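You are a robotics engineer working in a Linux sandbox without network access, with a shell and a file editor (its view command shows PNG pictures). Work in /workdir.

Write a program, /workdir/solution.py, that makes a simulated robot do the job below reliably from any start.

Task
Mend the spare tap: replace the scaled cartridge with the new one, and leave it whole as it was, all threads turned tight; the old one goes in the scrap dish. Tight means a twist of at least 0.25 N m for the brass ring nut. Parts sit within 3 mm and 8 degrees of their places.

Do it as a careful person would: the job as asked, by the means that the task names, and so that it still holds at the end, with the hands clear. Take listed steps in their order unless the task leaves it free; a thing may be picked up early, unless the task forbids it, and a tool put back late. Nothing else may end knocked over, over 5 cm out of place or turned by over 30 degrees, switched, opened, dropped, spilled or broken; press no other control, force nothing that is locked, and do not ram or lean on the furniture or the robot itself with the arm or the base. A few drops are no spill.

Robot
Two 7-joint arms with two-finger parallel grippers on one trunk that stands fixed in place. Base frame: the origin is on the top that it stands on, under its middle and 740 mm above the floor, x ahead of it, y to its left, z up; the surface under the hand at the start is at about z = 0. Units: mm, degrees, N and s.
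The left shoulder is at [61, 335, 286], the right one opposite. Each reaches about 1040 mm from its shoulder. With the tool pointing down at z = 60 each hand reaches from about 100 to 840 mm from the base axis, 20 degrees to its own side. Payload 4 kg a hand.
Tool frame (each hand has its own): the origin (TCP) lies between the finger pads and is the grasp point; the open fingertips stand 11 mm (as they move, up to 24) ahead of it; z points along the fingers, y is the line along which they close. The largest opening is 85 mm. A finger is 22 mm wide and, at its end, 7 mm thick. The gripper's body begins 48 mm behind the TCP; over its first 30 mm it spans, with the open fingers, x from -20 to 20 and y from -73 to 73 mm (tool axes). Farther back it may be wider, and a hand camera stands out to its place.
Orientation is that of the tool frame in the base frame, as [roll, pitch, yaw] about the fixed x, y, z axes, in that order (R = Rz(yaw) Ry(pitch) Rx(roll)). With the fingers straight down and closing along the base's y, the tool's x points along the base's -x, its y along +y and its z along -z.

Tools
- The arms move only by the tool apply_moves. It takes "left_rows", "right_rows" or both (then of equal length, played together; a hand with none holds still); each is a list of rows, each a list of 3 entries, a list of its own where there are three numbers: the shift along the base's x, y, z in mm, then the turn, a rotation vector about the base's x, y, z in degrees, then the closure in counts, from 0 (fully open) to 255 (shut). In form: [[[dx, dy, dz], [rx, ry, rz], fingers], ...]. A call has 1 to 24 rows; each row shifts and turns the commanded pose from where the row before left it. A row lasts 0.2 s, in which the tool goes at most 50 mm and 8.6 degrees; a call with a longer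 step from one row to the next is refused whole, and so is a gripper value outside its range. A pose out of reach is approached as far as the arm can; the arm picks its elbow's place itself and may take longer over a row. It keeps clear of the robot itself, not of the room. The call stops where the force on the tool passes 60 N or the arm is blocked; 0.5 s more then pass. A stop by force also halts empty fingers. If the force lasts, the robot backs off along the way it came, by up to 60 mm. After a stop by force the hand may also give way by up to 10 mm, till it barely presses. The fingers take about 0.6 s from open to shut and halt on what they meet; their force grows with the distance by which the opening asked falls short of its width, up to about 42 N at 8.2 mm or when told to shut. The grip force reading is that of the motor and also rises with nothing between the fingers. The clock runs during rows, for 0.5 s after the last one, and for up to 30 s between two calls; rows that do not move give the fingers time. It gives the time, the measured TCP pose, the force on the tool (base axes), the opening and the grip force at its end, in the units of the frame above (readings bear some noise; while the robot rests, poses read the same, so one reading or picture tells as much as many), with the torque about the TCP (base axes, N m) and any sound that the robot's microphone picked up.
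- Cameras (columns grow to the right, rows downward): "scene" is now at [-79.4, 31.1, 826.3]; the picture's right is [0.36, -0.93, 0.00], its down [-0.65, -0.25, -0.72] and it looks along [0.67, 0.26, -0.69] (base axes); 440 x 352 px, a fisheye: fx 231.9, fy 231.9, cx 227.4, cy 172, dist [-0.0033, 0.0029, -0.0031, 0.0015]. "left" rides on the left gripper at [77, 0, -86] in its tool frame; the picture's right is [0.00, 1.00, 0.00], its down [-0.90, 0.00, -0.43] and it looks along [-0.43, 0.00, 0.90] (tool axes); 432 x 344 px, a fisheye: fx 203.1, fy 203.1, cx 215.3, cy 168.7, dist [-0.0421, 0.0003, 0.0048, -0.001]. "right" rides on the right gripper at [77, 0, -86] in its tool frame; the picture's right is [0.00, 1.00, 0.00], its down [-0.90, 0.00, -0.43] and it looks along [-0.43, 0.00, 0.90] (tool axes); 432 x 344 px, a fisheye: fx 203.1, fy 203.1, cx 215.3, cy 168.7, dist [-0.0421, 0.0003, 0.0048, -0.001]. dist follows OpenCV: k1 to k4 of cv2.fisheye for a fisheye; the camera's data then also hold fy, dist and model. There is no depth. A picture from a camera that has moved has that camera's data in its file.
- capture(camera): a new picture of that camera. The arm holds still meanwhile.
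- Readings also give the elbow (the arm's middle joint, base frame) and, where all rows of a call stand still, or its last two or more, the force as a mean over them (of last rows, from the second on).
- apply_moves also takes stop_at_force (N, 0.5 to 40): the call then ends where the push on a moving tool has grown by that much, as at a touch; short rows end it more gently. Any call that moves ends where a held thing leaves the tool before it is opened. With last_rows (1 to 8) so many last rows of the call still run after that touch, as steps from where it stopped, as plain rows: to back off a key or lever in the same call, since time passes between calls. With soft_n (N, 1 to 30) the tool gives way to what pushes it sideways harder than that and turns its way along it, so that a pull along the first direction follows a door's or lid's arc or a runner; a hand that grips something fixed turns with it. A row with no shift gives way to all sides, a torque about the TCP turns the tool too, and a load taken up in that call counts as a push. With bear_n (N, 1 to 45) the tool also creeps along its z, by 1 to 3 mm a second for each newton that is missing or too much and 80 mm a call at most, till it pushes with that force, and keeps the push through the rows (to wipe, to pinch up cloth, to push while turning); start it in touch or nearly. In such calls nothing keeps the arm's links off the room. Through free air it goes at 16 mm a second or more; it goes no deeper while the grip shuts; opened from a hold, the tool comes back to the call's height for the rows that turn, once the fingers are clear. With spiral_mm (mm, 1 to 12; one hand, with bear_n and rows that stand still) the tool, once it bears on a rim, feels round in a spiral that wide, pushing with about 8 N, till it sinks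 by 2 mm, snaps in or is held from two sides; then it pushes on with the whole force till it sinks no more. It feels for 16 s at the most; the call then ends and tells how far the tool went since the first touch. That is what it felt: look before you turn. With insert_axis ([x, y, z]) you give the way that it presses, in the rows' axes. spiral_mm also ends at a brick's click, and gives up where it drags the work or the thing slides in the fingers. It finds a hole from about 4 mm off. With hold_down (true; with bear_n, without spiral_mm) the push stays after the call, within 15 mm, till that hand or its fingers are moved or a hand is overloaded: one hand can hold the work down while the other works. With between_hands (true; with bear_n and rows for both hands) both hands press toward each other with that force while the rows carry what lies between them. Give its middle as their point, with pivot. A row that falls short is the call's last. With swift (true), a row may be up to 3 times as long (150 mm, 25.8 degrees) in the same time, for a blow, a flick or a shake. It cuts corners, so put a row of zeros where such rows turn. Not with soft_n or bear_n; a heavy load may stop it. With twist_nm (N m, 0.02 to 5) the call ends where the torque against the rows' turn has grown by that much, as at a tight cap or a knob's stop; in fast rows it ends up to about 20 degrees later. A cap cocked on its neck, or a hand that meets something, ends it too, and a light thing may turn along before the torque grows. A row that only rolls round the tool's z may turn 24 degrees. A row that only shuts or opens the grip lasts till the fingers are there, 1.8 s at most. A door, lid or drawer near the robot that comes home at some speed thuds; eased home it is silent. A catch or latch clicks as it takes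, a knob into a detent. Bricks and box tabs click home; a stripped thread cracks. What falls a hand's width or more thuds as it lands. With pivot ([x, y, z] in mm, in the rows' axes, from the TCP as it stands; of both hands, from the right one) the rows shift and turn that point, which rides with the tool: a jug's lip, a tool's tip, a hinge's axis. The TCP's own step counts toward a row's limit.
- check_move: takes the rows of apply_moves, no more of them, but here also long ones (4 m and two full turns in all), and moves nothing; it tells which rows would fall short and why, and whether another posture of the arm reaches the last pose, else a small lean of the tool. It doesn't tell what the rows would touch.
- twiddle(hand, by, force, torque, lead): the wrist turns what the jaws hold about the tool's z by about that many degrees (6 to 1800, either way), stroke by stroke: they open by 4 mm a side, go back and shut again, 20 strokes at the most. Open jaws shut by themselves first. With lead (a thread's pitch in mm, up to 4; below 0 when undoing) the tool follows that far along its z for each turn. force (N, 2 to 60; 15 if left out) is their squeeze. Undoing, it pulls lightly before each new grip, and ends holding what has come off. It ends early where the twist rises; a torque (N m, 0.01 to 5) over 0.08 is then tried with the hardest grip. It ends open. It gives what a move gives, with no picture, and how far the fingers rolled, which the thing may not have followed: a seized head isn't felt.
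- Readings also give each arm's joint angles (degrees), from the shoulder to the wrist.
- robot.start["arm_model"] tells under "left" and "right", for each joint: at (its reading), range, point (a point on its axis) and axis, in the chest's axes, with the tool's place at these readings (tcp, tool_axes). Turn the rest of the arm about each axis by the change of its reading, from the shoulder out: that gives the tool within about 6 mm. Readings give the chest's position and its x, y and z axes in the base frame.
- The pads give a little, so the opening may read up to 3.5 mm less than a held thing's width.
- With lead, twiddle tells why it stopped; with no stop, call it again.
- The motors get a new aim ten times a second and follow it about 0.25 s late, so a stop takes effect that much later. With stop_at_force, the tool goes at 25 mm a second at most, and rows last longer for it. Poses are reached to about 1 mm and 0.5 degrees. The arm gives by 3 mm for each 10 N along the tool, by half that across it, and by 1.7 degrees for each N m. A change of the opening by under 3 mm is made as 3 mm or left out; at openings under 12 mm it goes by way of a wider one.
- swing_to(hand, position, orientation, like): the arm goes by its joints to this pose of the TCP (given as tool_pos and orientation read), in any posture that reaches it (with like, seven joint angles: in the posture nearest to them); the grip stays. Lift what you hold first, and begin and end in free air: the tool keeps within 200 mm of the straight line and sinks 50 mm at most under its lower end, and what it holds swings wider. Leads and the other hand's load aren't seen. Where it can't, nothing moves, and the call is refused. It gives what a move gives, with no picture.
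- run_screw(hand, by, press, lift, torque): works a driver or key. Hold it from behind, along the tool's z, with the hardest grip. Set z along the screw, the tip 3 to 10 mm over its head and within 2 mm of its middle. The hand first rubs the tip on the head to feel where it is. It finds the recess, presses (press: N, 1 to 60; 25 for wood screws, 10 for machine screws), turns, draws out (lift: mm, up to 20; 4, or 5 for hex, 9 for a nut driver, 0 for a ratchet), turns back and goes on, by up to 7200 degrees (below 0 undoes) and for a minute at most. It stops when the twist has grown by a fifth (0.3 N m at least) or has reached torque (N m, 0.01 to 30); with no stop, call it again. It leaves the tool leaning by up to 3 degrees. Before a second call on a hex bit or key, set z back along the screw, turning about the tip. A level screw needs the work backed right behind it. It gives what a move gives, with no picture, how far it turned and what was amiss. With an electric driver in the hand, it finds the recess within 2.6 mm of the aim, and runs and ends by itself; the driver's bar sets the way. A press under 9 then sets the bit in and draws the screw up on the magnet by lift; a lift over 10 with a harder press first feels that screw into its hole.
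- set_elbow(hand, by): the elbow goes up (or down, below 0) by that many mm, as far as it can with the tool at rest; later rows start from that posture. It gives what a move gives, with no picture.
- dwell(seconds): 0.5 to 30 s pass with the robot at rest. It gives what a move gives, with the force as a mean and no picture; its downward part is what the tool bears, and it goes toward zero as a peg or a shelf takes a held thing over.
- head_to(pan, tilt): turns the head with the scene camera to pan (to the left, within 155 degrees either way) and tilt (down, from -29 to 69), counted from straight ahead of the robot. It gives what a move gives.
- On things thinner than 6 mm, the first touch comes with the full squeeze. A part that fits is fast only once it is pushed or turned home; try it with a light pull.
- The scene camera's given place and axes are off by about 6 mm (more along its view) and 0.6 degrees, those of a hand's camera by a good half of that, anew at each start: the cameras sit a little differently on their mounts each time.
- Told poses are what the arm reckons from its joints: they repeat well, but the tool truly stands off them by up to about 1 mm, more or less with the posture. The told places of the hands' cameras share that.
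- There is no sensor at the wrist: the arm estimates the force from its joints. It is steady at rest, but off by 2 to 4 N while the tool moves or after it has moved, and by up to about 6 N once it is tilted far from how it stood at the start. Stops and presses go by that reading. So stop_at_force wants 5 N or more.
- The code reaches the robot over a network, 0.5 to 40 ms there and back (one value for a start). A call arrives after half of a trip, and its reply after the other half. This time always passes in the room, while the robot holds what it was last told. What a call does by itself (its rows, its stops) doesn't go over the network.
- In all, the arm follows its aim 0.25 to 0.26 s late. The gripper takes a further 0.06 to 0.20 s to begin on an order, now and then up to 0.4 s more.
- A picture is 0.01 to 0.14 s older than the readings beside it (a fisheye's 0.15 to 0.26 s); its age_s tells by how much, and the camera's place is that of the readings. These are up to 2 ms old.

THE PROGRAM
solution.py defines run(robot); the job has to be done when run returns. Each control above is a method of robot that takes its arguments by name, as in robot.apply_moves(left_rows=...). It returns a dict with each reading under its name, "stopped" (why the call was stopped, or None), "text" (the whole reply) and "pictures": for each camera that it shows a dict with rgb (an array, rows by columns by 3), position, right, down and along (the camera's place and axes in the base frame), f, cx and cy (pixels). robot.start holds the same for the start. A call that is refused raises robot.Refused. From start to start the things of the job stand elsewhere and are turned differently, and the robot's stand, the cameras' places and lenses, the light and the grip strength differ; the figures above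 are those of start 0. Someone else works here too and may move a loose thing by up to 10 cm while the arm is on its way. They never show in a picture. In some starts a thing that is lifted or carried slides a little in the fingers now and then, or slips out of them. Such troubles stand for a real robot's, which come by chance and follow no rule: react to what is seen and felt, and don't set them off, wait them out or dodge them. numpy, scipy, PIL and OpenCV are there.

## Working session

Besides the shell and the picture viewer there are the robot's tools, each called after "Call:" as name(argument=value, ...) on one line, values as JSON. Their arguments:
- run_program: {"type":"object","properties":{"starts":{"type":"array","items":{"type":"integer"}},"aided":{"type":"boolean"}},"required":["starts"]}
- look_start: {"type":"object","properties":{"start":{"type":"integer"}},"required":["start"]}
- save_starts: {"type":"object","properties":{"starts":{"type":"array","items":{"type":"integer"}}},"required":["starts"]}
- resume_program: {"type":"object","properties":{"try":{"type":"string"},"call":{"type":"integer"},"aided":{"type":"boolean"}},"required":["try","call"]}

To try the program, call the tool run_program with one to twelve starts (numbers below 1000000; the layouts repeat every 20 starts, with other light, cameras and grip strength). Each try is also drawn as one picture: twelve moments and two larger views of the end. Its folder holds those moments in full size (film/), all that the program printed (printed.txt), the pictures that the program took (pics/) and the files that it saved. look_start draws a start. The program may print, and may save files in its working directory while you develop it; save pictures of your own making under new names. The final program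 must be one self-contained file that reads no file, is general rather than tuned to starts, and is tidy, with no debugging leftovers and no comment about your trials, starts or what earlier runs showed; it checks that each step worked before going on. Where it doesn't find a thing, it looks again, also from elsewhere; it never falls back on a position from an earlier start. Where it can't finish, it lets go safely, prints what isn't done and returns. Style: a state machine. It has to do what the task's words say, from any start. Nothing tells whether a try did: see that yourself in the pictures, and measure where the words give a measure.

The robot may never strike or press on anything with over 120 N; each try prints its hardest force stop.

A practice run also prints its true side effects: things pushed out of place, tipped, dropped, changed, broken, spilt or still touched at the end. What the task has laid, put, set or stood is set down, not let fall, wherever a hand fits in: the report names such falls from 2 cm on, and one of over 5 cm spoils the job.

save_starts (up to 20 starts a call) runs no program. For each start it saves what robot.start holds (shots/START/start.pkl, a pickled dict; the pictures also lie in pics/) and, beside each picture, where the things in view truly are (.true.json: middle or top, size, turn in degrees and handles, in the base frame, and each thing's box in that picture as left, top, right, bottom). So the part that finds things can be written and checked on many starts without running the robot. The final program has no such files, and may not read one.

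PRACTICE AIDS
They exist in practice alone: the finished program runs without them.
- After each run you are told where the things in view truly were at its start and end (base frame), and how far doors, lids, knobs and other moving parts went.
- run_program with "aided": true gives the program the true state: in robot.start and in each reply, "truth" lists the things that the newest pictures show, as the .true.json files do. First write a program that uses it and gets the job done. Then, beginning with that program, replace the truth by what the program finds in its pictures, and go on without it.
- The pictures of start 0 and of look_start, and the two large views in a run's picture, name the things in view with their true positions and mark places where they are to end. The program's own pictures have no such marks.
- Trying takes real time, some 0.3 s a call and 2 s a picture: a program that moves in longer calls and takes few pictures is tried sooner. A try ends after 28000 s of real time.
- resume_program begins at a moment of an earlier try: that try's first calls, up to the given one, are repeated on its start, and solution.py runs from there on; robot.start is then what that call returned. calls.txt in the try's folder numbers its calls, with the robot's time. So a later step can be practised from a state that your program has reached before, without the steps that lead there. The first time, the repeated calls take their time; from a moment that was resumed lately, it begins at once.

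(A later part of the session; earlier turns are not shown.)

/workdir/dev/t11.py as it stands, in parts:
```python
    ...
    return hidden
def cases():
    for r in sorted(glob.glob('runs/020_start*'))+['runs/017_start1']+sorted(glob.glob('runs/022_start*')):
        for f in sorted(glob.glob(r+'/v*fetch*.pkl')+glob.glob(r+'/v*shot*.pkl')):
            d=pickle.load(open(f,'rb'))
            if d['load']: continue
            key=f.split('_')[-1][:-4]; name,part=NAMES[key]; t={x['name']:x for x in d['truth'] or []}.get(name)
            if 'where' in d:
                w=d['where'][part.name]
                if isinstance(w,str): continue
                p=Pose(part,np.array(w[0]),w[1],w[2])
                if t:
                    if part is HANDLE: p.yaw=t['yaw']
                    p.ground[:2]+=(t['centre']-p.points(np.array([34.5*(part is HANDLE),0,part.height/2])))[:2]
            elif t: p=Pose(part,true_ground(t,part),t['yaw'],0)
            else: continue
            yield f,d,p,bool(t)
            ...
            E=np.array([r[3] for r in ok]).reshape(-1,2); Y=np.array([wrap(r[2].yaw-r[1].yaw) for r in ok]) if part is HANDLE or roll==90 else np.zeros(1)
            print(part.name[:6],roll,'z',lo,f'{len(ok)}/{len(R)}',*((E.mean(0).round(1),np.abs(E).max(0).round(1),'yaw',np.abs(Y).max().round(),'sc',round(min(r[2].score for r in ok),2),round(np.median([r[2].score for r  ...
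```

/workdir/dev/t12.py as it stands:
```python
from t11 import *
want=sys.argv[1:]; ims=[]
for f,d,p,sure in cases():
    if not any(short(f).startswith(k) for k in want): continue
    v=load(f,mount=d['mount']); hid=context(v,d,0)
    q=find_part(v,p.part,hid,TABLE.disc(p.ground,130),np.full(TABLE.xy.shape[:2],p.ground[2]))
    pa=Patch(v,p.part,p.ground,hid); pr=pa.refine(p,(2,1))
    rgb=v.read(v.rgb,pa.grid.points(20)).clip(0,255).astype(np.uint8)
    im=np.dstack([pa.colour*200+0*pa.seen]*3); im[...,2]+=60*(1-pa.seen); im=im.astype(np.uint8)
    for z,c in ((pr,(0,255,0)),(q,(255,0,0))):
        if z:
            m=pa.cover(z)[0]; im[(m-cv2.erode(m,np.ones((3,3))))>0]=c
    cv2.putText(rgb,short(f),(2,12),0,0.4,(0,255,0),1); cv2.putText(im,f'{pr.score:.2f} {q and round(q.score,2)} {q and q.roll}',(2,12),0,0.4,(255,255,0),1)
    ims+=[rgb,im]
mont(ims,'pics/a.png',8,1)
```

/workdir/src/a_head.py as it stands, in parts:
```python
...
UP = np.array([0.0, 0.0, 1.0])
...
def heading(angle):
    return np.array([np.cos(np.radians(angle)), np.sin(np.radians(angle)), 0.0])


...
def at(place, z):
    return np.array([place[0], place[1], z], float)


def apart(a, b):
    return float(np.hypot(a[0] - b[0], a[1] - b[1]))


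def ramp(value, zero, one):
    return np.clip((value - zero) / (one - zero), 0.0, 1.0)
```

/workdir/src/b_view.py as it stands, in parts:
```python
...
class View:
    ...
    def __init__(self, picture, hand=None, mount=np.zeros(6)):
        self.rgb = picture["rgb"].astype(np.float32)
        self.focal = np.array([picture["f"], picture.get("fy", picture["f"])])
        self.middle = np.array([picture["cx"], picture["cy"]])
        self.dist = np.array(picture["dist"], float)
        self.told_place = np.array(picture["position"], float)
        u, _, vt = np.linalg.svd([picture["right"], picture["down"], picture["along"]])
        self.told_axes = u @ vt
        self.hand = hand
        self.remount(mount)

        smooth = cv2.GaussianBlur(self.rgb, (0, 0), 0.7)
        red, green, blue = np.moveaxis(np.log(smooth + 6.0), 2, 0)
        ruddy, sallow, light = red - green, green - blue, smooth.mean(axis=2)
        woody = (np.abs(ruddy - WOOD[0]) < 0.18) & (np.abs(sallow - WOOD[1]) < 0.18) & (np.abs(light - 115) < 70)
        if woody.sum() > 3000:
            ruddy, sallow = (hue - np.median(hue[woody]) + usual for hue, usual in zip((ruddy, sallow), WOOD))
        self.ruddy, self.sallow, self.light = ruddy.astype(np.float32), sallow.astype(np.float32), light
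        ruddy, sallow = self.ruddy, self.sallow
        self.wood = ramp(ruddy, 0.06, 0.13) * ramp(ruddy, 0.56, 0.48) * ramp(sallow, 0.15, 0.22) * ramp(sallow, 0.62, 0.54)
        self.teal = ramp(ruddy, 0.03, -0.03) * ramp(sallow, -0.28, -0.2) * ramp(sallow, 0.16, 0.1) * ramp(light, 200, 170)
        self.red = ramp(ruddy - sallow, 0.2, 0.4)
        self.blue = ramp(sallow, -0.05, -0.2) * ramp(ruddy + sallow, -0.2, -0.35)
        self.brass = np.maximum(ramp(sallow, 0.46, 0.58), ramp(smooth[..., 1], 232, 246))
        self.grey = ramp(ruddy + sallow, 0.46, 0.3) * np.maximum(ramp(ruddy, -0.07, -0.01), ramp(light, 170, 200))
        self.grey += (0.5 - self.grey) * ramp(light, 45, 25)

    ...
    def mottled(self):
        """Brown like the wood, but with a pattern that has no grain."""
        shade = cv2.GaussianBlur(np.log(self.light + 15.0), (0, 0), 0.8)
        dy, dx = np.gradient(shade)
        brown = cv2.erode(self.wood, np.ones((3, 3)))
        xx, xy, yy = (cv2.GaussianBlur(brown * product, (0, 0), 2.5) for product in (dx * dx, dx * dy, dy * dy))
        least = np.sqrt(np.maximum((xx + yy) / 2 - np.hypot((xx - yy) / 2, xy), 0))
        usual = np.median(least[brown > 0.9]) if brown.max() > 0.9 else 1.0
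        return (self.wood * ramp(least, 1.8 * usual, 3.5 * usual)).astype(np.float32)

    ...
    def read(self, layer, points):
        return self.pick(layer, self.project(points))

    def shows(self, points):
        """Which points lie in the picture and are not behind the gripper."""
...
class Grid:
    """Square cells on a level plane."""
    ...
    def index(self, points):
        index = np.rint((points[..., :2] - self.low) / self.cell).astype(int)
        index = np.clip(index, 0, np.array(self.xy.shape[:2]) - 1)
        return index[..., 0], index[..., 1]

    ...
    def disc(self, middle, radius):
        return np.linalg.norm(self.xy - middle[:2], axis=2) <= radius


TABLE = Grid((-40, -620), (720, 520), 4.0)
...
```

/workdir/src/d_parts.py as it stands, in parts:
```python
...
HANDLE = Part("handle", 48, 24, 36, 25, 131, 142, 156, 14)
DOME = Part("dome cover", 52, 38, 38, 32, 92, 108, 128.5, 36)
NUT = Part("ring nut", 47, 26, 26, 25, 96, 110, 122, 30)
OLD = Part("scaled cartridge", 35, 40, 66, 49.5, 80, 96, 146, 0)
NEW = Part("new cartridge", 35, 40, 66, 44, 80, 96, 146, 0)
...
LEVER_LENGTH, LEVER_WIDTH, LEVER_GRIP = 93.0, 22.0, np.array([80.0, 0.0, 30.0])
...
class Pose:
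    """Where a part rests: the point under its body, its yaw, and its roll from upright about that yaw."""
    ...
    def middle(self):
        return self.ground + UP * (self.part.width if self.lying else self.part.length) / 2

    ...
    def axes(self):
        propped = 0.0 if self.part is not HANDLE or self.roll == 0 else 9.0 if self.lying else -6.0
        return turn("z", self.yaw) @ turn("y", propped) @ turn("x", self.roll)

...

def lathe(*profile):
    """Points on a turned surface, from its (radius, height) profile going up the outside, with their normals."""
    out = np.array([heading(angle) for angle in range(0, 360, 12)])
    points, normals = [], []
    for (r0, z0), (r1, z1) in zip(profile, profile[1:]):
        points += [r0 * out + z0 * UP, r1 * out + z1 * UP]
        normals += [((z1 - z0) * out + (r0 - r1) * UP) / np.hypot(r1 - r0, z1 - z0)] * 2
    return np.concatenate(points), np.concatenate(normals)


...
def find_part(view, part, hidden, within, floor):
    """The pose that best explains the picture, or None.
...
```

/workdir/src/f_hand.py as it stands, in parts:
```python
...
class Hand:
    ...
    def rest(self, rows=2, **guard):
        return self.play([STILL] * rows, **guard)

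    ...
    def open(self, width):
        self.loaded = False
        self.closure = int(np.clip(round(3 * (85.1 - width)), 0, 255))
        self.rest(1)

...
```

View /workdir/pics/a.png

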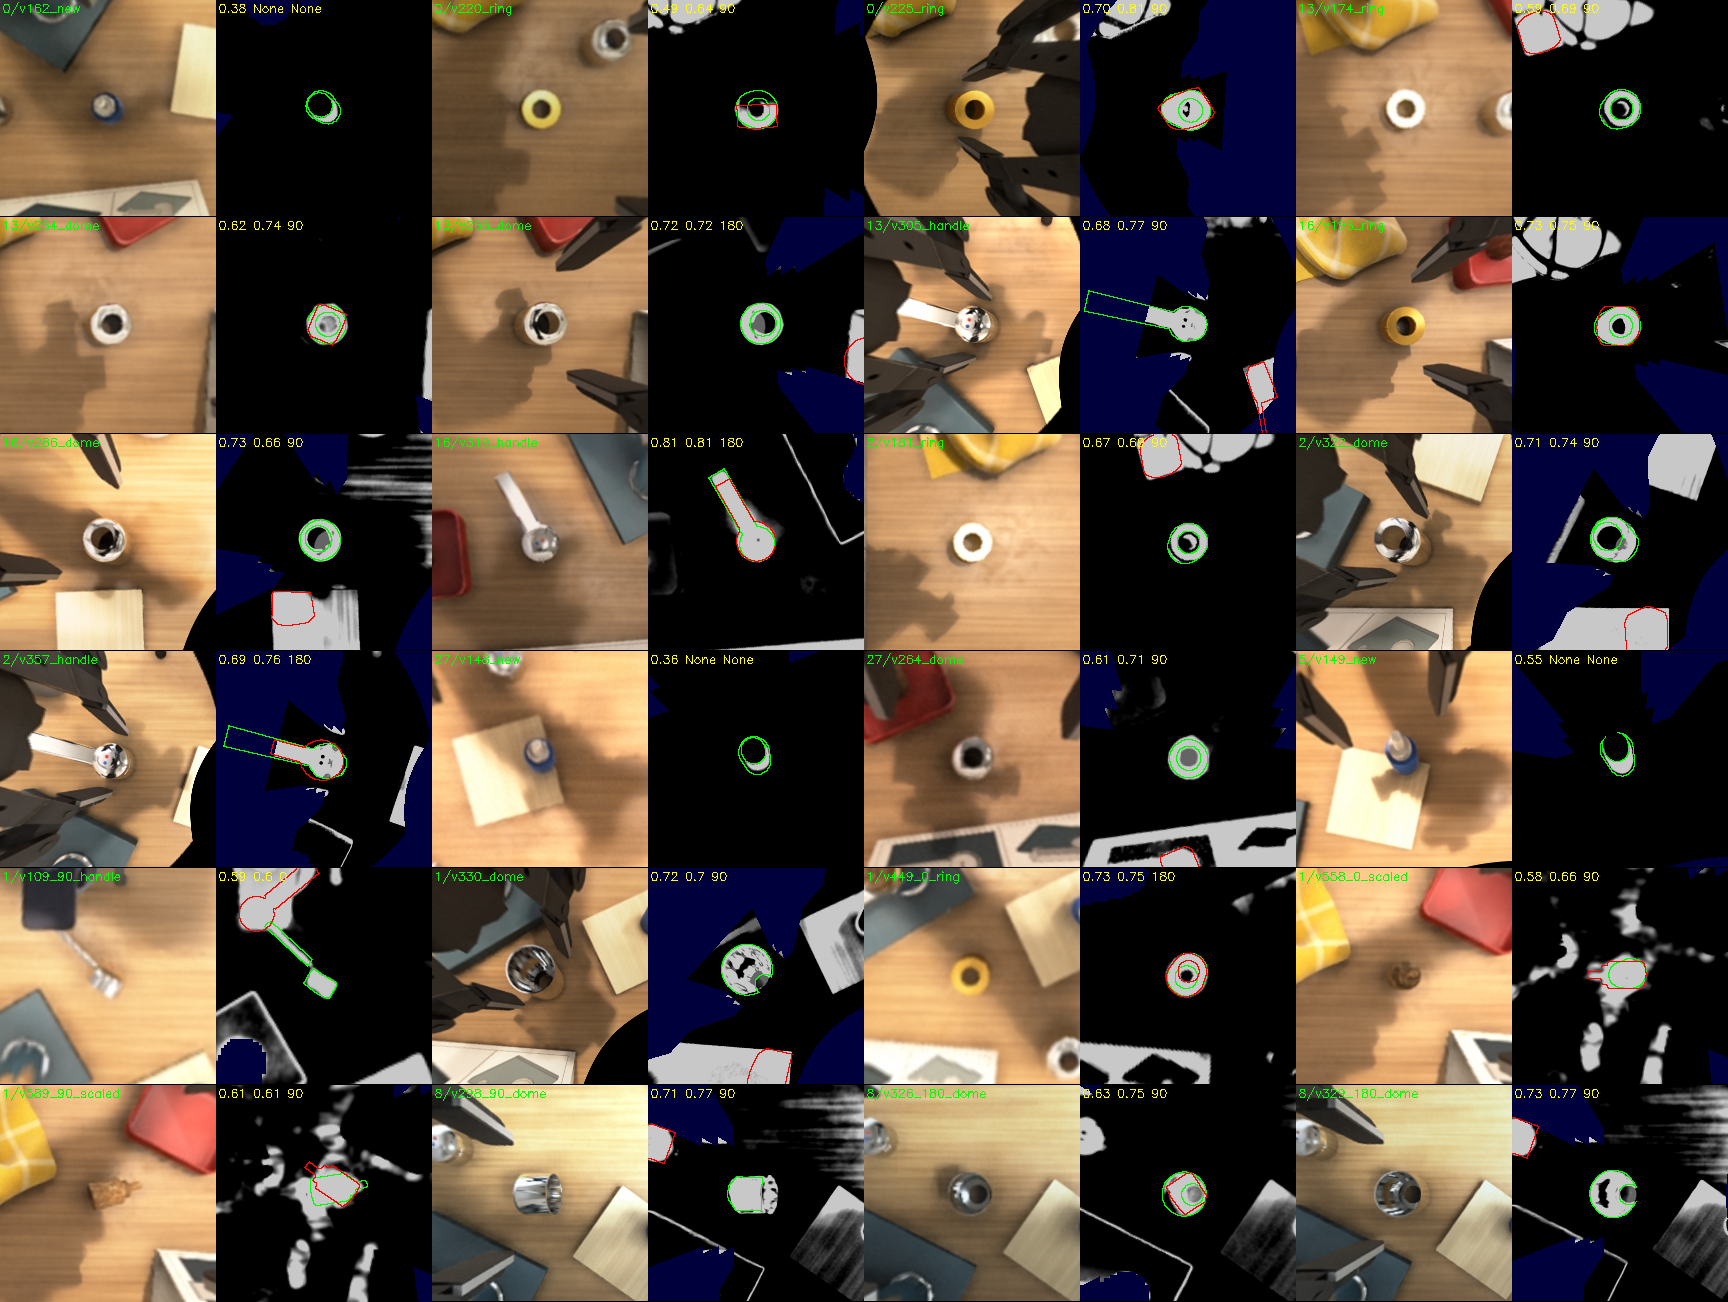

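```bash
cd /workdir && python3 - <<'E'
p='/workdir/src/d_parts.py'; s=open(p).read()
a=s.index("def lathe")
s=s[:a]+'''def ring(radius, z):
    return np.array([radius * heading(angle) + z * UP for angle in range(0, 360, 12)])


def lathe(*profile):
    """Points on a turned surface, from its (radius, height) profile going up the outside, with their normals."""
    points, normals = [], []
    for (r0, z0), (r1, z1) in zip(profile, profile[1:]):
        points += [ring(r0, z0), ring(r1, z1)]
        normals += [ring(z1 - z0, r0 - r1) / np.hypot(r1 - r0, z1 - z0)] * 2
    return np.concatenate(points), np.concatenate(normals)


@dataclass
class Looks:
    """What tells a part in a picture."""
    colour: str         # a colour class of View
    rolls: tuple        # the ways it can come to rest
    body: tuple         # from lathe
    extras: tuple = ()  # more convex pieces in that colour
    holes: tuple = ()   # convex pieces that may show any colour
    mark: tuple = ()    # a layer of View, points where it is high and points where it is low
    marked: tuple = ()  # the rolls in which the mark shows
    mirror: bool = False


LEVER = np.array([(x, y, z + rise) for x, z in ((22, 15), (LEVER_LENGTH, 30)) for y in (-11, 11) for rise in (0, 5)], float)
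HUB = lathe((0, 0), (24, 0), (24, 18), (22, 21), (14, 23), (0, 24))
CAP = lathe((0, 0), (26, 0), (26, 27), (23, 33), (13, 38))
CARTRIDGE = lathe((0, 0), (17.5, 0), (17.5, 40), (0, 40))
STEM = (np.vstack([ring(12, 40), ring(12, 48)]), np.vstack([ring(4.5, 48), ring(4.5, 66)]))
RED_DOT, BLUE_DOT = (ring(0.8, 23.3) + [0, side, 0] for side in (-4, 4))
LOOKS = {
    HANDLE: Looks("grey", (0, 90, 180, 270), HUB, (LEVER,), (), ("ruddy", RED_DOT, BLUE_DOT), (0,), True),
    DOME: Looks("grey", (0, 90, 180), CAP, (), (ring(14, 38),), ("shade", ring(16, 37), ring(10, 38)), (0, 180), True),
    NUT: Looks("brass", (0, 90, 180), lathe((0, 0), (23.5, 0), (23.5, 26), (0, 26)), (), (ring(13.5, 26),),
               ("shade", ring(15, 26), ring(10, 26)), (0, 180)),
    OLD: Looks("mottled", (0, 90), CARTRIDGE, STEM),
    NEW: Looks("blue", (0, 90), CARTRIDGE, (), STEM, ("pale", ring(5, 48), ring(15, 30)), (0, 90)),
}


class Patch:
    """A piece of a picture laid on a level plane, where a part's outline is tried against its colour."""

    LEVEL, RADIUS, CELL, RIM = 20.0, 135.0, 1.25, 11.0

    def __init__(self, view, part, middle, hidden):
        self.view, self.looks = view, LOOKS[part]
        self.grid = Grid(middle - self.RADIUS, middle + self.RADIUS, self.CELL)
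        points = self.grid.points(self.LEVEL)
        seen = view.shows(points) & ~hidden[TABLE.index(points)]
        colour = view.read(getattr(view, self.looks.colour), points)
        self.inside, self.outside = (np.where(seen, colour, np.float32(unseen)) for unseen in (0.65, 0.15))

    def paint(self, pieces, rim=0.0):
        """A mask of what these convex pieces cover, and of a rim round them."""
        eye, mask = self.view.place, np.zeros(self.inside.shape, np.uint8)
        for piece in pieces:
            flat = eye + (piece - eye) * ((self.LEVEL - eye[2]) / (piece[:, 2:] - eye[2]))
            hull = cv2.convexHull(np.rint((flat[:, :2] - self.grid.low)[:, ::-1] * 16 / self.CELL).astype(np.int32))
            cv2.fillConvexPoly(mask, hull, 1, cv2.LINE_8, 4)
            if rim:
                cv2.polylines(mask, [hull], True, 1, int(2 * rim / self.CELL), cv2.LINE_8, 4)
        return mask

    def cover(self, pose):
        """Masks of where the part would show its colour in this pose, and of its surroundings."""
        looks = self.looks
        body = pose.points(looks.body[0])
        if looks.mirror:    # where chrome mirrors the table it looks like the table
            normals, rays = looks.body[1] @ pose.axes.T, body - self.view.place
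            facing = (rays * normals).sum(axis=1)
            upward = rays[:, 2] - 2 * facing * normals[:, 2] > -0.25 * np.linalg.norm(rays, axis=1)
            body = body[(facing < 0) & (upward | (looks.body[1][:, 2] < -0.9))]
        pieces = [body] + [pose.points(piece) for piece in looks.extras]
        cover, holes = self.paint(pieces), self.paint([pose.points(piece) for piece in looks.holes])
        return cover if pose.lying else cover & ~holes, self.paint(pieces, self.RIM) & ~cover & ~holes

    def score(self, pose):
        """How well this pose explains the picture, from 0 to 1."""
        cover, around = self.cover(pose)
        marked = 0.4
        if pose.roll in self.looks.marked:
            layer, *spots = self.looks.mark
            high, low = self.view.read(getattr(self.view, layer), pose.points(np.array(spots)))
            marked = float(np.tanh(np.maximum(high - low, 0) / 0.4).mean())
        return cv2.mean(self.inside, cover)[0] * (1 - cv2.mean(self.outside, around)[0]) ** 2 * (0.7 + 0.3 * marked)

    def refine(self, pose, steps):
        """Shift and turn the pose while its score grows."""
        best = self.score(pose)
        moves = [(heading(angle), 0.0) for angle in range(0, 360, 90)]
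        if pose.lying or pose.part is HANDLE:
            moves += [(np.zeros(3), 2.0), (np.zeros(3), -2.0)]
        for step in steps:
            for _ in range(5):
                tries = [replace(pose, ground=pose.ground + step * shift, yaw=pose.yaw + step * spin) for shift, spin in moves]
                scores = [self.score(other) for other in tries]
                if max(scores) <= best:
                    break
                best, pose = max(scores), tries[np.argmax(scores)]
        return replace(pose, score=best)


def blobs(view, part, hidden, within):
    """Places on the table where the part's colour stands out from what is around it."""
    points = TABLE.points(Patch.LEVEL)
    colour = view.read(getattr(view, LOOKS[part].colour), points) * (view.shows(points) & ~hidden)
    spread = part.width / 4 / TABLE.cell
    peak = (cv2.GaussianBlur(colour, (0, 0), 1.2 * spread) - 1.5 * cv2.GaussianBlur(colour, (0, 0), 3 * spread)) * within
    for _ in range(4):
        cell = np.unravel_index(peak.argmax(), peak.shape)
        if peak[cell] < 0.03:
            return
        yield points[cell]
        peak[TABLE.disc(points[cell], 30)] = 0


def find_poses(view, part, hidden, within, floor):
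    """The poses of a part that the picture bears out, the likeliest first.

    hidden, within and floor are layers on TABLE: what something else covers in this view,
    where to look, and how high a part would rest.
    """
    found = []
    for blob in blobs(view, part, hidden, within):
        patch = Patch(view, part, blob, hidden)
        for roll in LOOKS[part].rolls:
            pose = Pose(part, at(blob, floor[TABLE.index(blob)]), 0.0, roll)
            rise = pose.middle[2] + (8 if LOOKS[part].mirror else 0) - Patch.LEVEL
            pose.ground[:2] += (view.place - blob)[:2] * rise / (view.place[2] - Patch.LEVEL)
            yaws = range(0, 360, 15) if pose.lying or part is HANDLE else [0]
            pose = patch.refine(max((replace(pose, yaw=float(yaw)) for yaw in yaws), key=patch.score), (5, 2.5))
            if pose.score > 0.25:
                found.append(patch.refine(pose, (1.2, 0.6)))
    return sorted(found, key=lambda pose: -pose.score)
'''
open(p,'w').write(s)
p='/workdir/src/b_view.py'; s=open(p).read()
s=s.replace("self.blue = ramp(sallow, -0.05, -0.2) * ramp(ruddy + sallow, -0.2, -0.35)","self.blue = ramp(sallow, 0.06, -0.12) * ramp(ruddy + sallow, 0.05, -0.2)")
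s=s.replace("        self.wood = ","        self.shade = np.log(light + 15.0)\n        self.pale = self.shade + sallow\n        self.wood = ")
s=s.replace('''        shade = cv2.GaussianBlur(np.log(self.light + 15.0), (0, 0), 0.8)
        dy, dx = np.gradient(shade)''','''        dy, dx = np.gradient(cv2.GaussianBlur(self.shade, (0, 0), 0.6) - cv2.GaussianBlur(self.shade, (0, 0), 2.0))''')
open(p,'w').write(s)
p='/workdir/dev/t11.py'; s=open(p).read()
s=s.replace("def cases","def find_part(*a):\n    Q=find_poses(*a); \n    if Q: Q[0].next=next((q.score for q in Q if q.roll!=Q[0].roll or apart(q.ground,Q[0].ground)>15),0)\n    return Q[0] if Q else None\ndef cases")
s=s.replace("round(np.median([r[2].score for r in ok]),2))","round(np.median([r[2].score for r in ok]),2),'lead',round(min(r[2].score-r[2].next for r in ok),2))")
s=s.replace(",'t',round(np.mean([r[5] for r in R]),1)","")
open(p,'w').write(s)
p='/workdir/dev/t12.py'; s=open(p).read()
s=s.replace("im=np.dstack([pa.colour*200+0*pa.seen]*3); im[...,2]+=60*(1-pa.seen);","im=np.dstack([pa.outside*200,pa.outside*200,pa.inside*200]);")
open(p,'w').write(s)
E
time python3 dev/t11.py
```

```text
handle 0 z 250 3/3 [-0.9  0.3] [1.2 1.5] yaw 1.0 sc 0.66 0.69 lead 0.01 []
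handle 0 z 150 12/13 [ 0.  -0.1] [2.5 2. ] yaw 2.0 sc 0.5 0.77 lead 0.06 [('34/v305', (180, 1, 0.38))]
handle 0 z 55 10/10 [-0.   0.1] [2.2 1.3] yaw 1.0 sc 0.81 0.84 lead 0.21 []
handle 0 z 0 7/7 [ 0.3 -0.1] [2.9 1.2] yaw 2.0 sc 0.63 0.65 lead 0.05 []
handle 90 z 250 2/3 [-0.7 -1.2] [1.4 1.7] yaw 2.0 sc 0.34 0.4 lead 0.04 [('3/v112', (270, 4, 0.5))]
handle 90 z 150 7/9 [1.  0.1] [2.3 1.8] yaw 1.0 sc 0.55 0.65 lead 0.03 [('3/v127', (270, 5, 0.51)), ('8/v115', (270, 3, 0.46))]
handle 90 z 55 6/6 [0.9 0.4] [1.7 0.9] yaw 1.0 sc 0.68 0.69 lead 0.14 []
handle 90 z 0 2/3 [3.  0.1] [4.  0.3] yaw 1.0 sc 0.62 0.64 lead 0.14 [('1/v129', (270, 1, 0.5))]
handle 180 z 250 3/3 [ 0.4 -1. ] [0.6 1.7] yaw 1.0 sc 0.58 0.6 lead 0.04 []
handle 180 z 150 9/9 [0.2 0.4] [0.9 1.2] yaw 1.0 sc 0.52 0.7 lead 0.12 []
handle 180 z 55 6/6 [-0.1  0.5] [1.1 1.1] yaw 1.0 sc 0.68 0.7 lead 0.18 []
handle 180 z 0 3/3 [0.5 0.4] [1.3 0.8] yaw 1.0 sc 0.63 0.66 lead 0.18 []
handle 270 z 250 2/3 [-1.6 -3.3] [3.  4.4] yaw 1.0 sc 0.38 0.48 lead 0.05 [('8/v165', (180, 102, 0.29))]
handle 270 z 150 9/9 [-0.1  0.3] [1.4 1. ] yaw 3.0 sc 0.57 0.68 lead 0.1 []
handle 270 z 55 6/6 [0.8 0. ] [1.2 0.6] yaw 1.0 sc 0.67 0.69 lead 0.15 []
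handle 270 z 0 3/3 [1.8 0.8] [3.4 1.8] yaw 2.0 sc 0.56 0.61 lead 0.06 []
dome c 0 z 250 3/3 [ 0.1 -0.8] [0.3 2.6] yaw 0.0 sc 0.71 0.77 lead 0.11 []
dome c 0 z 150 18/19 [0.3 0.7] [2.1 1.6] yaw 0.0 sc 0.73 0.82 lead 0.08 [('27/v264', (180, 0, 0.78))]
dome c 0 z 55 16/16 [0.9 0.9] [3.3 7.1] yaw 0.0 sc 0.77 0.82 lead 0.23 []
dome c 0 z 0 12/12 [0.6 0.5] [1.9 2. ] yaw 0.0 sc 0.58 0.73 lead 0.12 []
dome c 90 z 250 2/2 [-2.7  0.9] [3.3 2.1] yaw 93.0 sc 0.67 0.68 lead 0.12 []
dome c 90 z 150 4/4 [-0.3 -0.4] [1.7 4.7] yaw 175.0 sc 0.67 0.67 lead 0.06 []
dome c 90 z 55 2/2 [-1.   1.9] [1.9 3.2] yaw 2.0 sc 0.67 0.67 lead 0.06 []
dome c 180 z 250 2/2 [-0. -1.] [0.4 2.1] yaw 0.0 sc 0.64 0.67 lead 0.17 []
dome c 180 z 150 6/6 [0.3 0.4] [1.8 1.4] yaw 0.0 sc 0.71 0.76 lead 0.11 []
dome c 180 z 55 3/3 [0.8 0.5] [2.3 0.8] yaw 0.0 sc 0.73 0.79 lead 0.22 []
dome c 180 z 0 1/1 [0.8 1.5] [0.8 1.5] yaw 0.0 sc 0.57 0.57 lead 0.09 []
ring n 0 z 250 2/2 [-0.2 -1.6] [0.5 2.4] yaw 0.0 sc 0.81 0.81 lead 0.12 []
ring n 0 z 150 14/15 [ 0.1 -0. ] [2.2 1.8] yaw 0.0 sc 0.55 0.85 lead 0.03 [('34/v185', (90, 93, 0.28))]
ring n 0 z 55 12/13 [ 1.  -0.1] [4.1 1.9] yaw 0.0 sc 0.67 0.87 lead 0.14 [('13/v176', (0, 27, 0.92))]
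ring n 0 z 0 9/10 [2.2 0.4] [6.4 1.9] yaw 0.0 sc 0.83 0.86 lead 0.17 [('27/v185', (90, 23, 0.46))]
ring n 90 z 250 1/1 [ 0.6 -1.3] [0.6 1.3] yaw 0.0 sc 0.64 0.64 lead 0.21 []
ring n 90 z 150 2/2 [-0.3  0.3] [1.7 0.7] yaw 1.0 sc 0.71 0.73 lead 0.23 []
ring n 90 z 55 1/1 [ 0.2 -0.8] [0.2 0.8] yaw 2.0 sc 0.75 0.75 lead 0.15 []
ring n 180 z 250 1/1 [ 0.1 -0.9] [0.1 0.9] yaw 0.0 sc 0.76 0.76 lead 0.13 []
ring n 180 z 150 3/3 [-0.3 -0.1] [0.6 0.6] yaw 0.0 sc 0.75 0.79 lead 0.06 []
ring n 180 z 55 1/1 [ 0.6 -1. ] [0.6 1. ] yaw 0.0 sc 0.83 0.83 lead 0.22 []
scaled 0 z 250 0/1 [('1/v554', (90, 13, 0.41))]
scaled 0 z 150 0/2 [('1/v558', (90, 5, 0.49)), ('1/v561', (90, 5, 0.48))]
scaled 0 z 55 0/1 [('1/v564', (90, 3, 0.58))]
scaled 90 z 250 0/1 [('1/v585', (90, 130, 0.42))]
scaled 90 z 150 0/3 [('1/v589', (0, 97, 0.41)), ('1/v592', (0, 80, 0.38)), ('1/v601', (90, 120, 0.38))]
scaled 90 z 55 2/2 [ 1.1 -0.6] [1.9 1.6] yaw 4.0 sc 0.57 0.58 lead 0.15 []
scaled 90 z 0 1/1 [ 0.4 -0.7] [0.4 0.7] yaw 0.0 sc 0.64 0.64 lead 0.17 []
new ca 0 z 150 17/17 [-1.6  0.4] [4.2 1.8] yaw 0.0 sc 0.51 0.61 lead 0.24 []
new ca 0 z 55 15/16 [-1.2  0.3] [3.  1.8] yaw 0.0 sc 0.66 0.69 lead 0.27 [('0/v164', (0, 28, 0.72))]
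new ca 0 z 0 15/15 [0.2 0.2] [2.3 1.3] yaw 0.0 sc 0.67 0.71 lead 0.2 []
real	1m25.171s
user	1m24.510s
sys	0m0.341s
```

```bash
cd /workdir && ls && ls dev src && wc -l src/* dev/tail.py && cat dev/build.sh && cat src/a_head.py src/b_view.py
```

```text
dev
pics
runs
shots
solution.py
src
start0
dev:
base.py
build.sh
crops.py
data.py
e1.py
e10.py
e11.py
e12.py
e13.py
e14.py
e2.py
e3.py
e4.py
e5.py
e6.py
e7.py
e8.py
e9.py
f.sh
geo.py
lib.py
mont.py
plot.py
res.pkl
src_020
t1.py
t10.py
t11.py
t12.py
t2.py
t3.py
t4.py
t5.py
t6.py
t7.py
t8.py
t9.py
tail.py
v.py
x1.py
x2.py
x3.py

src:
a_head.py
b_view.py
c_tap.py
d_parts.py
e_room.py
f_hand.py
g_job.py
   50 src/a_head.py
  159 src/b_view.py
  113 src/c_tap.py
  222 src/d_parts.py
  128 src/e_room.py
  138 src/f_hand.py
  458 src/g_job.py
   70 dev/tail.py
 1338 total
#!/bin/bash
# build.sh final | dev [extra]
cd /workdir
if [ "$1" = final ]; then cat src/[a-g]_*.py > solution.py
else (cat src/[a-g]_*.py; echo "DEV_EXTRA=${2:-0}"; cat dev/tail.py; [ -n "$3" ] && cat dev/$3) > solution.py; fi
python3 -c "import ast;ast.parse(open('solution.py').read())" && wc -l solution.py
"""Replace the cartridge of a mixer tap and put the tap together again.

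The right hand does the work and looks with its own camera.  Lengths are in mm,
angles in degrees, and places in the base frame unless it says otherwise.
"""
import re
from collections import Counter
from dataclasses import dataclass, replace
from functools import cached_property
from operator import itemgetter

import cv2
import numpy as np
from scipy.optimize import least_squares
from scipy.spatial.transform import Rotation

UP = np.array([0.0, 0.0, 1.0])


class Trouble(Exception):
    """A step did not work out."""


def wrap(angle):
    return (angle + 180.0) % 360.0 - 180.0


def heading(angle):
    return np.array([np.cos(np.radians(angle)), np.sin(np.radians(angle)), 0.0])


def bearing(vector):
    return float(np.degrees(np.arctan2(vector[1], vector[0])))


def turn(axis, angle):
    return Rotation.from_euler(axis, angle, degrees=True).as_matrix()


def at(place, z):
    return np.array([place[0], place[1], z], float)


def apart(a, b):
    return float(np.hypot(a[0] - b[0], a[1] - b[1]))


def ramp(value, zero, one):
    return np.clip((value - zero) / (one - zero), 0.0, 1.0)


# ---------------------------------------------------------------- pictures

WOOD = (0.26, 0.36)    # the table's log R/G and log G/B, which set the white balance


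class View:
    """A fisheye picture with its camera's pose and its colour classes."""

    def __init__(self, picture, hand=None, mount=np.zeros(6)):
        self.rgb = picture["rgb"].astype(np.float32)
        self.focal = np.array([picture["f"], picture.get("fy", picture["f"])])
        self.middle = np.array([picture["cx"], picture["cy"]])
        self.dist = np.array(picture["dist"], float)
        self.told_place = np.array(picture["position"], float)
        u, _, vt = np.linalg.svd([picture["right"], picture["down"], picture["along"]])
        self.told_axes = u @ vt
        self.hand = hand
        self.remount(mount)

        smooth = cv2.GaussianBlur(self.rgb, (0, 0), 0.7)
        red, green, blue = np.moveaxis(np.log(smooth + 6.0), 2, 0)
        ruddy, sallow, light = red - green, green - blue, smooth.mean(axis=2)
        woody = (np.abs(ruddy - WOOD[0]) < 0.18) & (np.abs(sallow - WOOD[1]) < 0.18) & (np.abs(light - 115) < 70)
        if woody.sum() > 3000:
            ruddy, sallow = (hue - np.median(hue[woody]) + usual for hue, usual in zip((ruddy, sallow), WOOD))
        self.ruddy, self.sallow, self.light = ruddy.astype(np.float32), sallow.astype(np.float32), light
        ruddy, sallow = self.ruddy, self.sallow
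        self.shade = np.log(light + 15.0)
        self.pale = self.shade + sallow
        self.wood = ramp(ruddy, 0.06, 0.13) * ramp(ruddy, 0.56, 0.48) * ramp(sallow, 0.15, 0.22) * ramp(sallow, 0.62, 0.54)
        self.teal = ramp(ruddy, 0.03, -0.03) * ramp(sallow, -0.28, -0.2) * ramp(sallow, 0.16, 0.1) * ramp(light, 200, 170)
        self.red = ramp(ruddy - sallow, 0.2, 0.4)
        self.blue = ramp(sallow, 0.06, -0.12) * ramp(ruddy + sallow, 0.05, -0.2)
        self.brass = np.maximum(ramp(sallow, 0.46, 0.58), ramp(smooth[..., 1], 232, 246))
        self.grey = ramp(ruddy + sallow, 0.46, 0.3) * np.maximum(ramp(ruddy, -0.07, -0.01), ramp(light, 170, 200))
        self.grey += (0.5 - self.grey) * ramp(light, 45, 25)

    @cached_property
    def mottled(self):
        """Brown like the wood, but with a pattern that has no grain."""
        dy, dx = np.gradient(cv2.GaussianBlur(self.shade, (0, 0), 0.6) - cv2.GaussianBlur(self.shade, (0, 0), 2.0))
        brown = cv2.erode(self.wood, np.ones((3, 3)))
        xx, xy, yy = (cv2.GaussianBlur(brown * product, (0, 0), 2.5) for product in (dx * dx, dx * dy, dy * dy))
        least = np.sqrt(np.maximum((xx + yy) / 2 - np.hypot((xx - yy) / 2, xy), 0))
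        usual = np.median(least[brown > 0.9]) if brown.max() > 0.9 else 1.0
        return (self.wood * ramp(least, 1.8 * usual, 3.5 * usual)).astype(np.float32)

    def remount(self, mount):
        """Correct the told pose by a shift and a turn in the camera's own axes."""
        self.place = self.told_place + mount[:3] @ self.told_axes
        self.axes = cv2.Rodrigues(np.radians(mount[3:6]))[0] @ self.told_axes

    def project(self, points):
        ray = (points - self.place) @ self.axes.T
        side = np.hypot(ray[..., 0], ray[..., 1]) + 1e-9
        angle = np.arctan2(side, ray[..., 2])
        bent = angle * np.polyval(np.append(self.dist[::-1], 1.0), angle ** 2)
        return ray[..., :2] * (bent / side)[..., None] * self.focal + self.middle

    @staticmethod
    def pick(layer, pixels):
        flat = pixels.reshape(-1, 2).astype(np.float32)
        padded = np.pad(flat, ((0, -len(flat) % 256), (0, 0))).reshape(-1, 256, 2)
        values = cv2.remap(layer, padded, None, cv2.INTER_LINEAR)
        return values.reshape(-1, *layer.shape[2:])[:len(flat)].reshape(pixels.shape[:-1] + layer.shape[2:])

    def read(self, layer, points):
        return self.pick(layer, self.project(points))

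    def shows(self, points):
        """Which points lie in the picture and are not behind the gripper."""
        pixels = self.project(points)
        seen = (np.hypot(*np.moveaxis((pixels - self.middle) / self.focal, -1, 0)) < 1.02)
        seen &= (pixels > 4).all(-1) & (pixels < np.array(self.rgb.shape[1::-1]) - 5).all(-1)
        if self.hand is None:
            return seen
        tcp, axes, opening = self.hand
        eye = (self.place - tcp) @ axes
        ray = (points - self.place) @ axes
        for x in (-20.0, -12.0, 0.0, 12.0, 20.0):
            share = (x - eye[0]) / np.minimum(ray[..., 0], -1e-6)
            side = np.abs(eye[1] + share * ray[..., 1]) - opening / 2
            ahead = eye[2] + share * ray[..., 2]
            tip = fingertip(opening) + 3.0
            finger = (abs(x) < 15) & (ahead < tip) & (side > -2) & (side < 13 + 0.55 * (tip - ahead))
            links = (ahead < tip - 42) & (side > 0.6 * (ahead - tip + 42)) & (side < 45)
            palm = (ahead < -46) & (side < 45)
            seen &= ~((finger | links | palm) & (share < 1.0))
        return seen


def fingertip(opening):
    """How far the fingertips stand ahead of the TCP."""
    return float(np.interp(opening, [0, 35, 50, 62, 74, 85], [24, 23.6, 21.5, 19, 15.5, 11]))


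class Grid:
    """Square cells on a level plane."""

    def __init__(self, low, high, cell):
        self.low, self.cell = np.array(low[:2], float), cell
        x, y = (np.arange(low[i], high[i], cell) for i in (0, 1))
        self.xy = np.stack(np.meshgrid(x, y, indexing="ij"), -1)

    def points(self, z):
        return np.dstack([self.xy, np.full(self.xy.shape[:2], float(z))])

    def index(self, points):
        index = np.rint((points[..., :2] - self.low) / self.cell).astype(int)
        index = np.clip(index, 0, np.array(self.xy.shape[:2]) - 1)
        return index[..., 0], index[..., 1]

    def box(self, middle, yaw, size):
        return (np.abs((self.xy - middle[:2]) @ turn("z", yaw)[:2, :2]) <= np.array(size) / 2).all(axis=2)

    def disc(self, middle, radius):
        return np.linalg.norm(self.xy - middle[:2], axis=2) <= radius


TABLE = Grid((-40, -620), (720, 520), 4.0)


def rim_points(size, yaw, step, margin=0.0):
    """Points round a level rectangle about the origin, and their outward normals."""
    points, normals = [], []
    for quarter in range(4):
        out, along = heading(yaw + 90 * quarter), heading(yaw + 90 * quarter + 90)
        half = size[1 - quarter % 2] / 2 - margin
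        for offset in np.linspace(-half, half, int(2 * half / step) + 1):
            points.append(out * size[quarter % 2] / 2 + along * offset)
            normals.append(out)
    return np.array(points), np.array(normals)


def find_rectangle(inside, outside, size, gap):
    """The middle, yaw and score of the rectangle on TABLE that best parts two classes."""
    reach = int((np.hypot(*size) / 2 + gap) / TABLE.cell) + 2
    best = (0.0, None, 0.0)
    for yaw in np.arange(0.0, 180.0, 4.0):
        points, normals = rim_points(size, yaw, 6.0, 8.0)
        shares = []
        for layer, side in ((inside, -gap), (outside, gap)):
            kernel = np.zeros((2 * reach + 1,) * 2, np.float32)
            index = np.rint((points + side * normals)[:, :2] / TABLE.cell).astype(int) + reach
            np.add.at(kernel, tuple(index.T), 1.0 / len(points))
            shares.append(cv2.filter2D(layer.astype(np.float32), -1, kernel, borderType=cv2.BORDER_CONSTANT))
        score = cv2.GaussianBlur(shares[0] * shares[1], (0, 0), 1.0)
        cell = np.unravel_index(score.argmax(), score.shape)
        if score[cell] > best[0]:
            best = (float(score[cell]), at(TABLE.xy[cell], 0), yaw)
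    return best


def table_layer(views, name, z):
    """The most that any of the views shows of a colour class on each cell of TABLE."""
    points = TABLE.points(z)
    return np.max([view.read(getattr(view, name), points) * view.shows(points) for view in views], axis=0)
```

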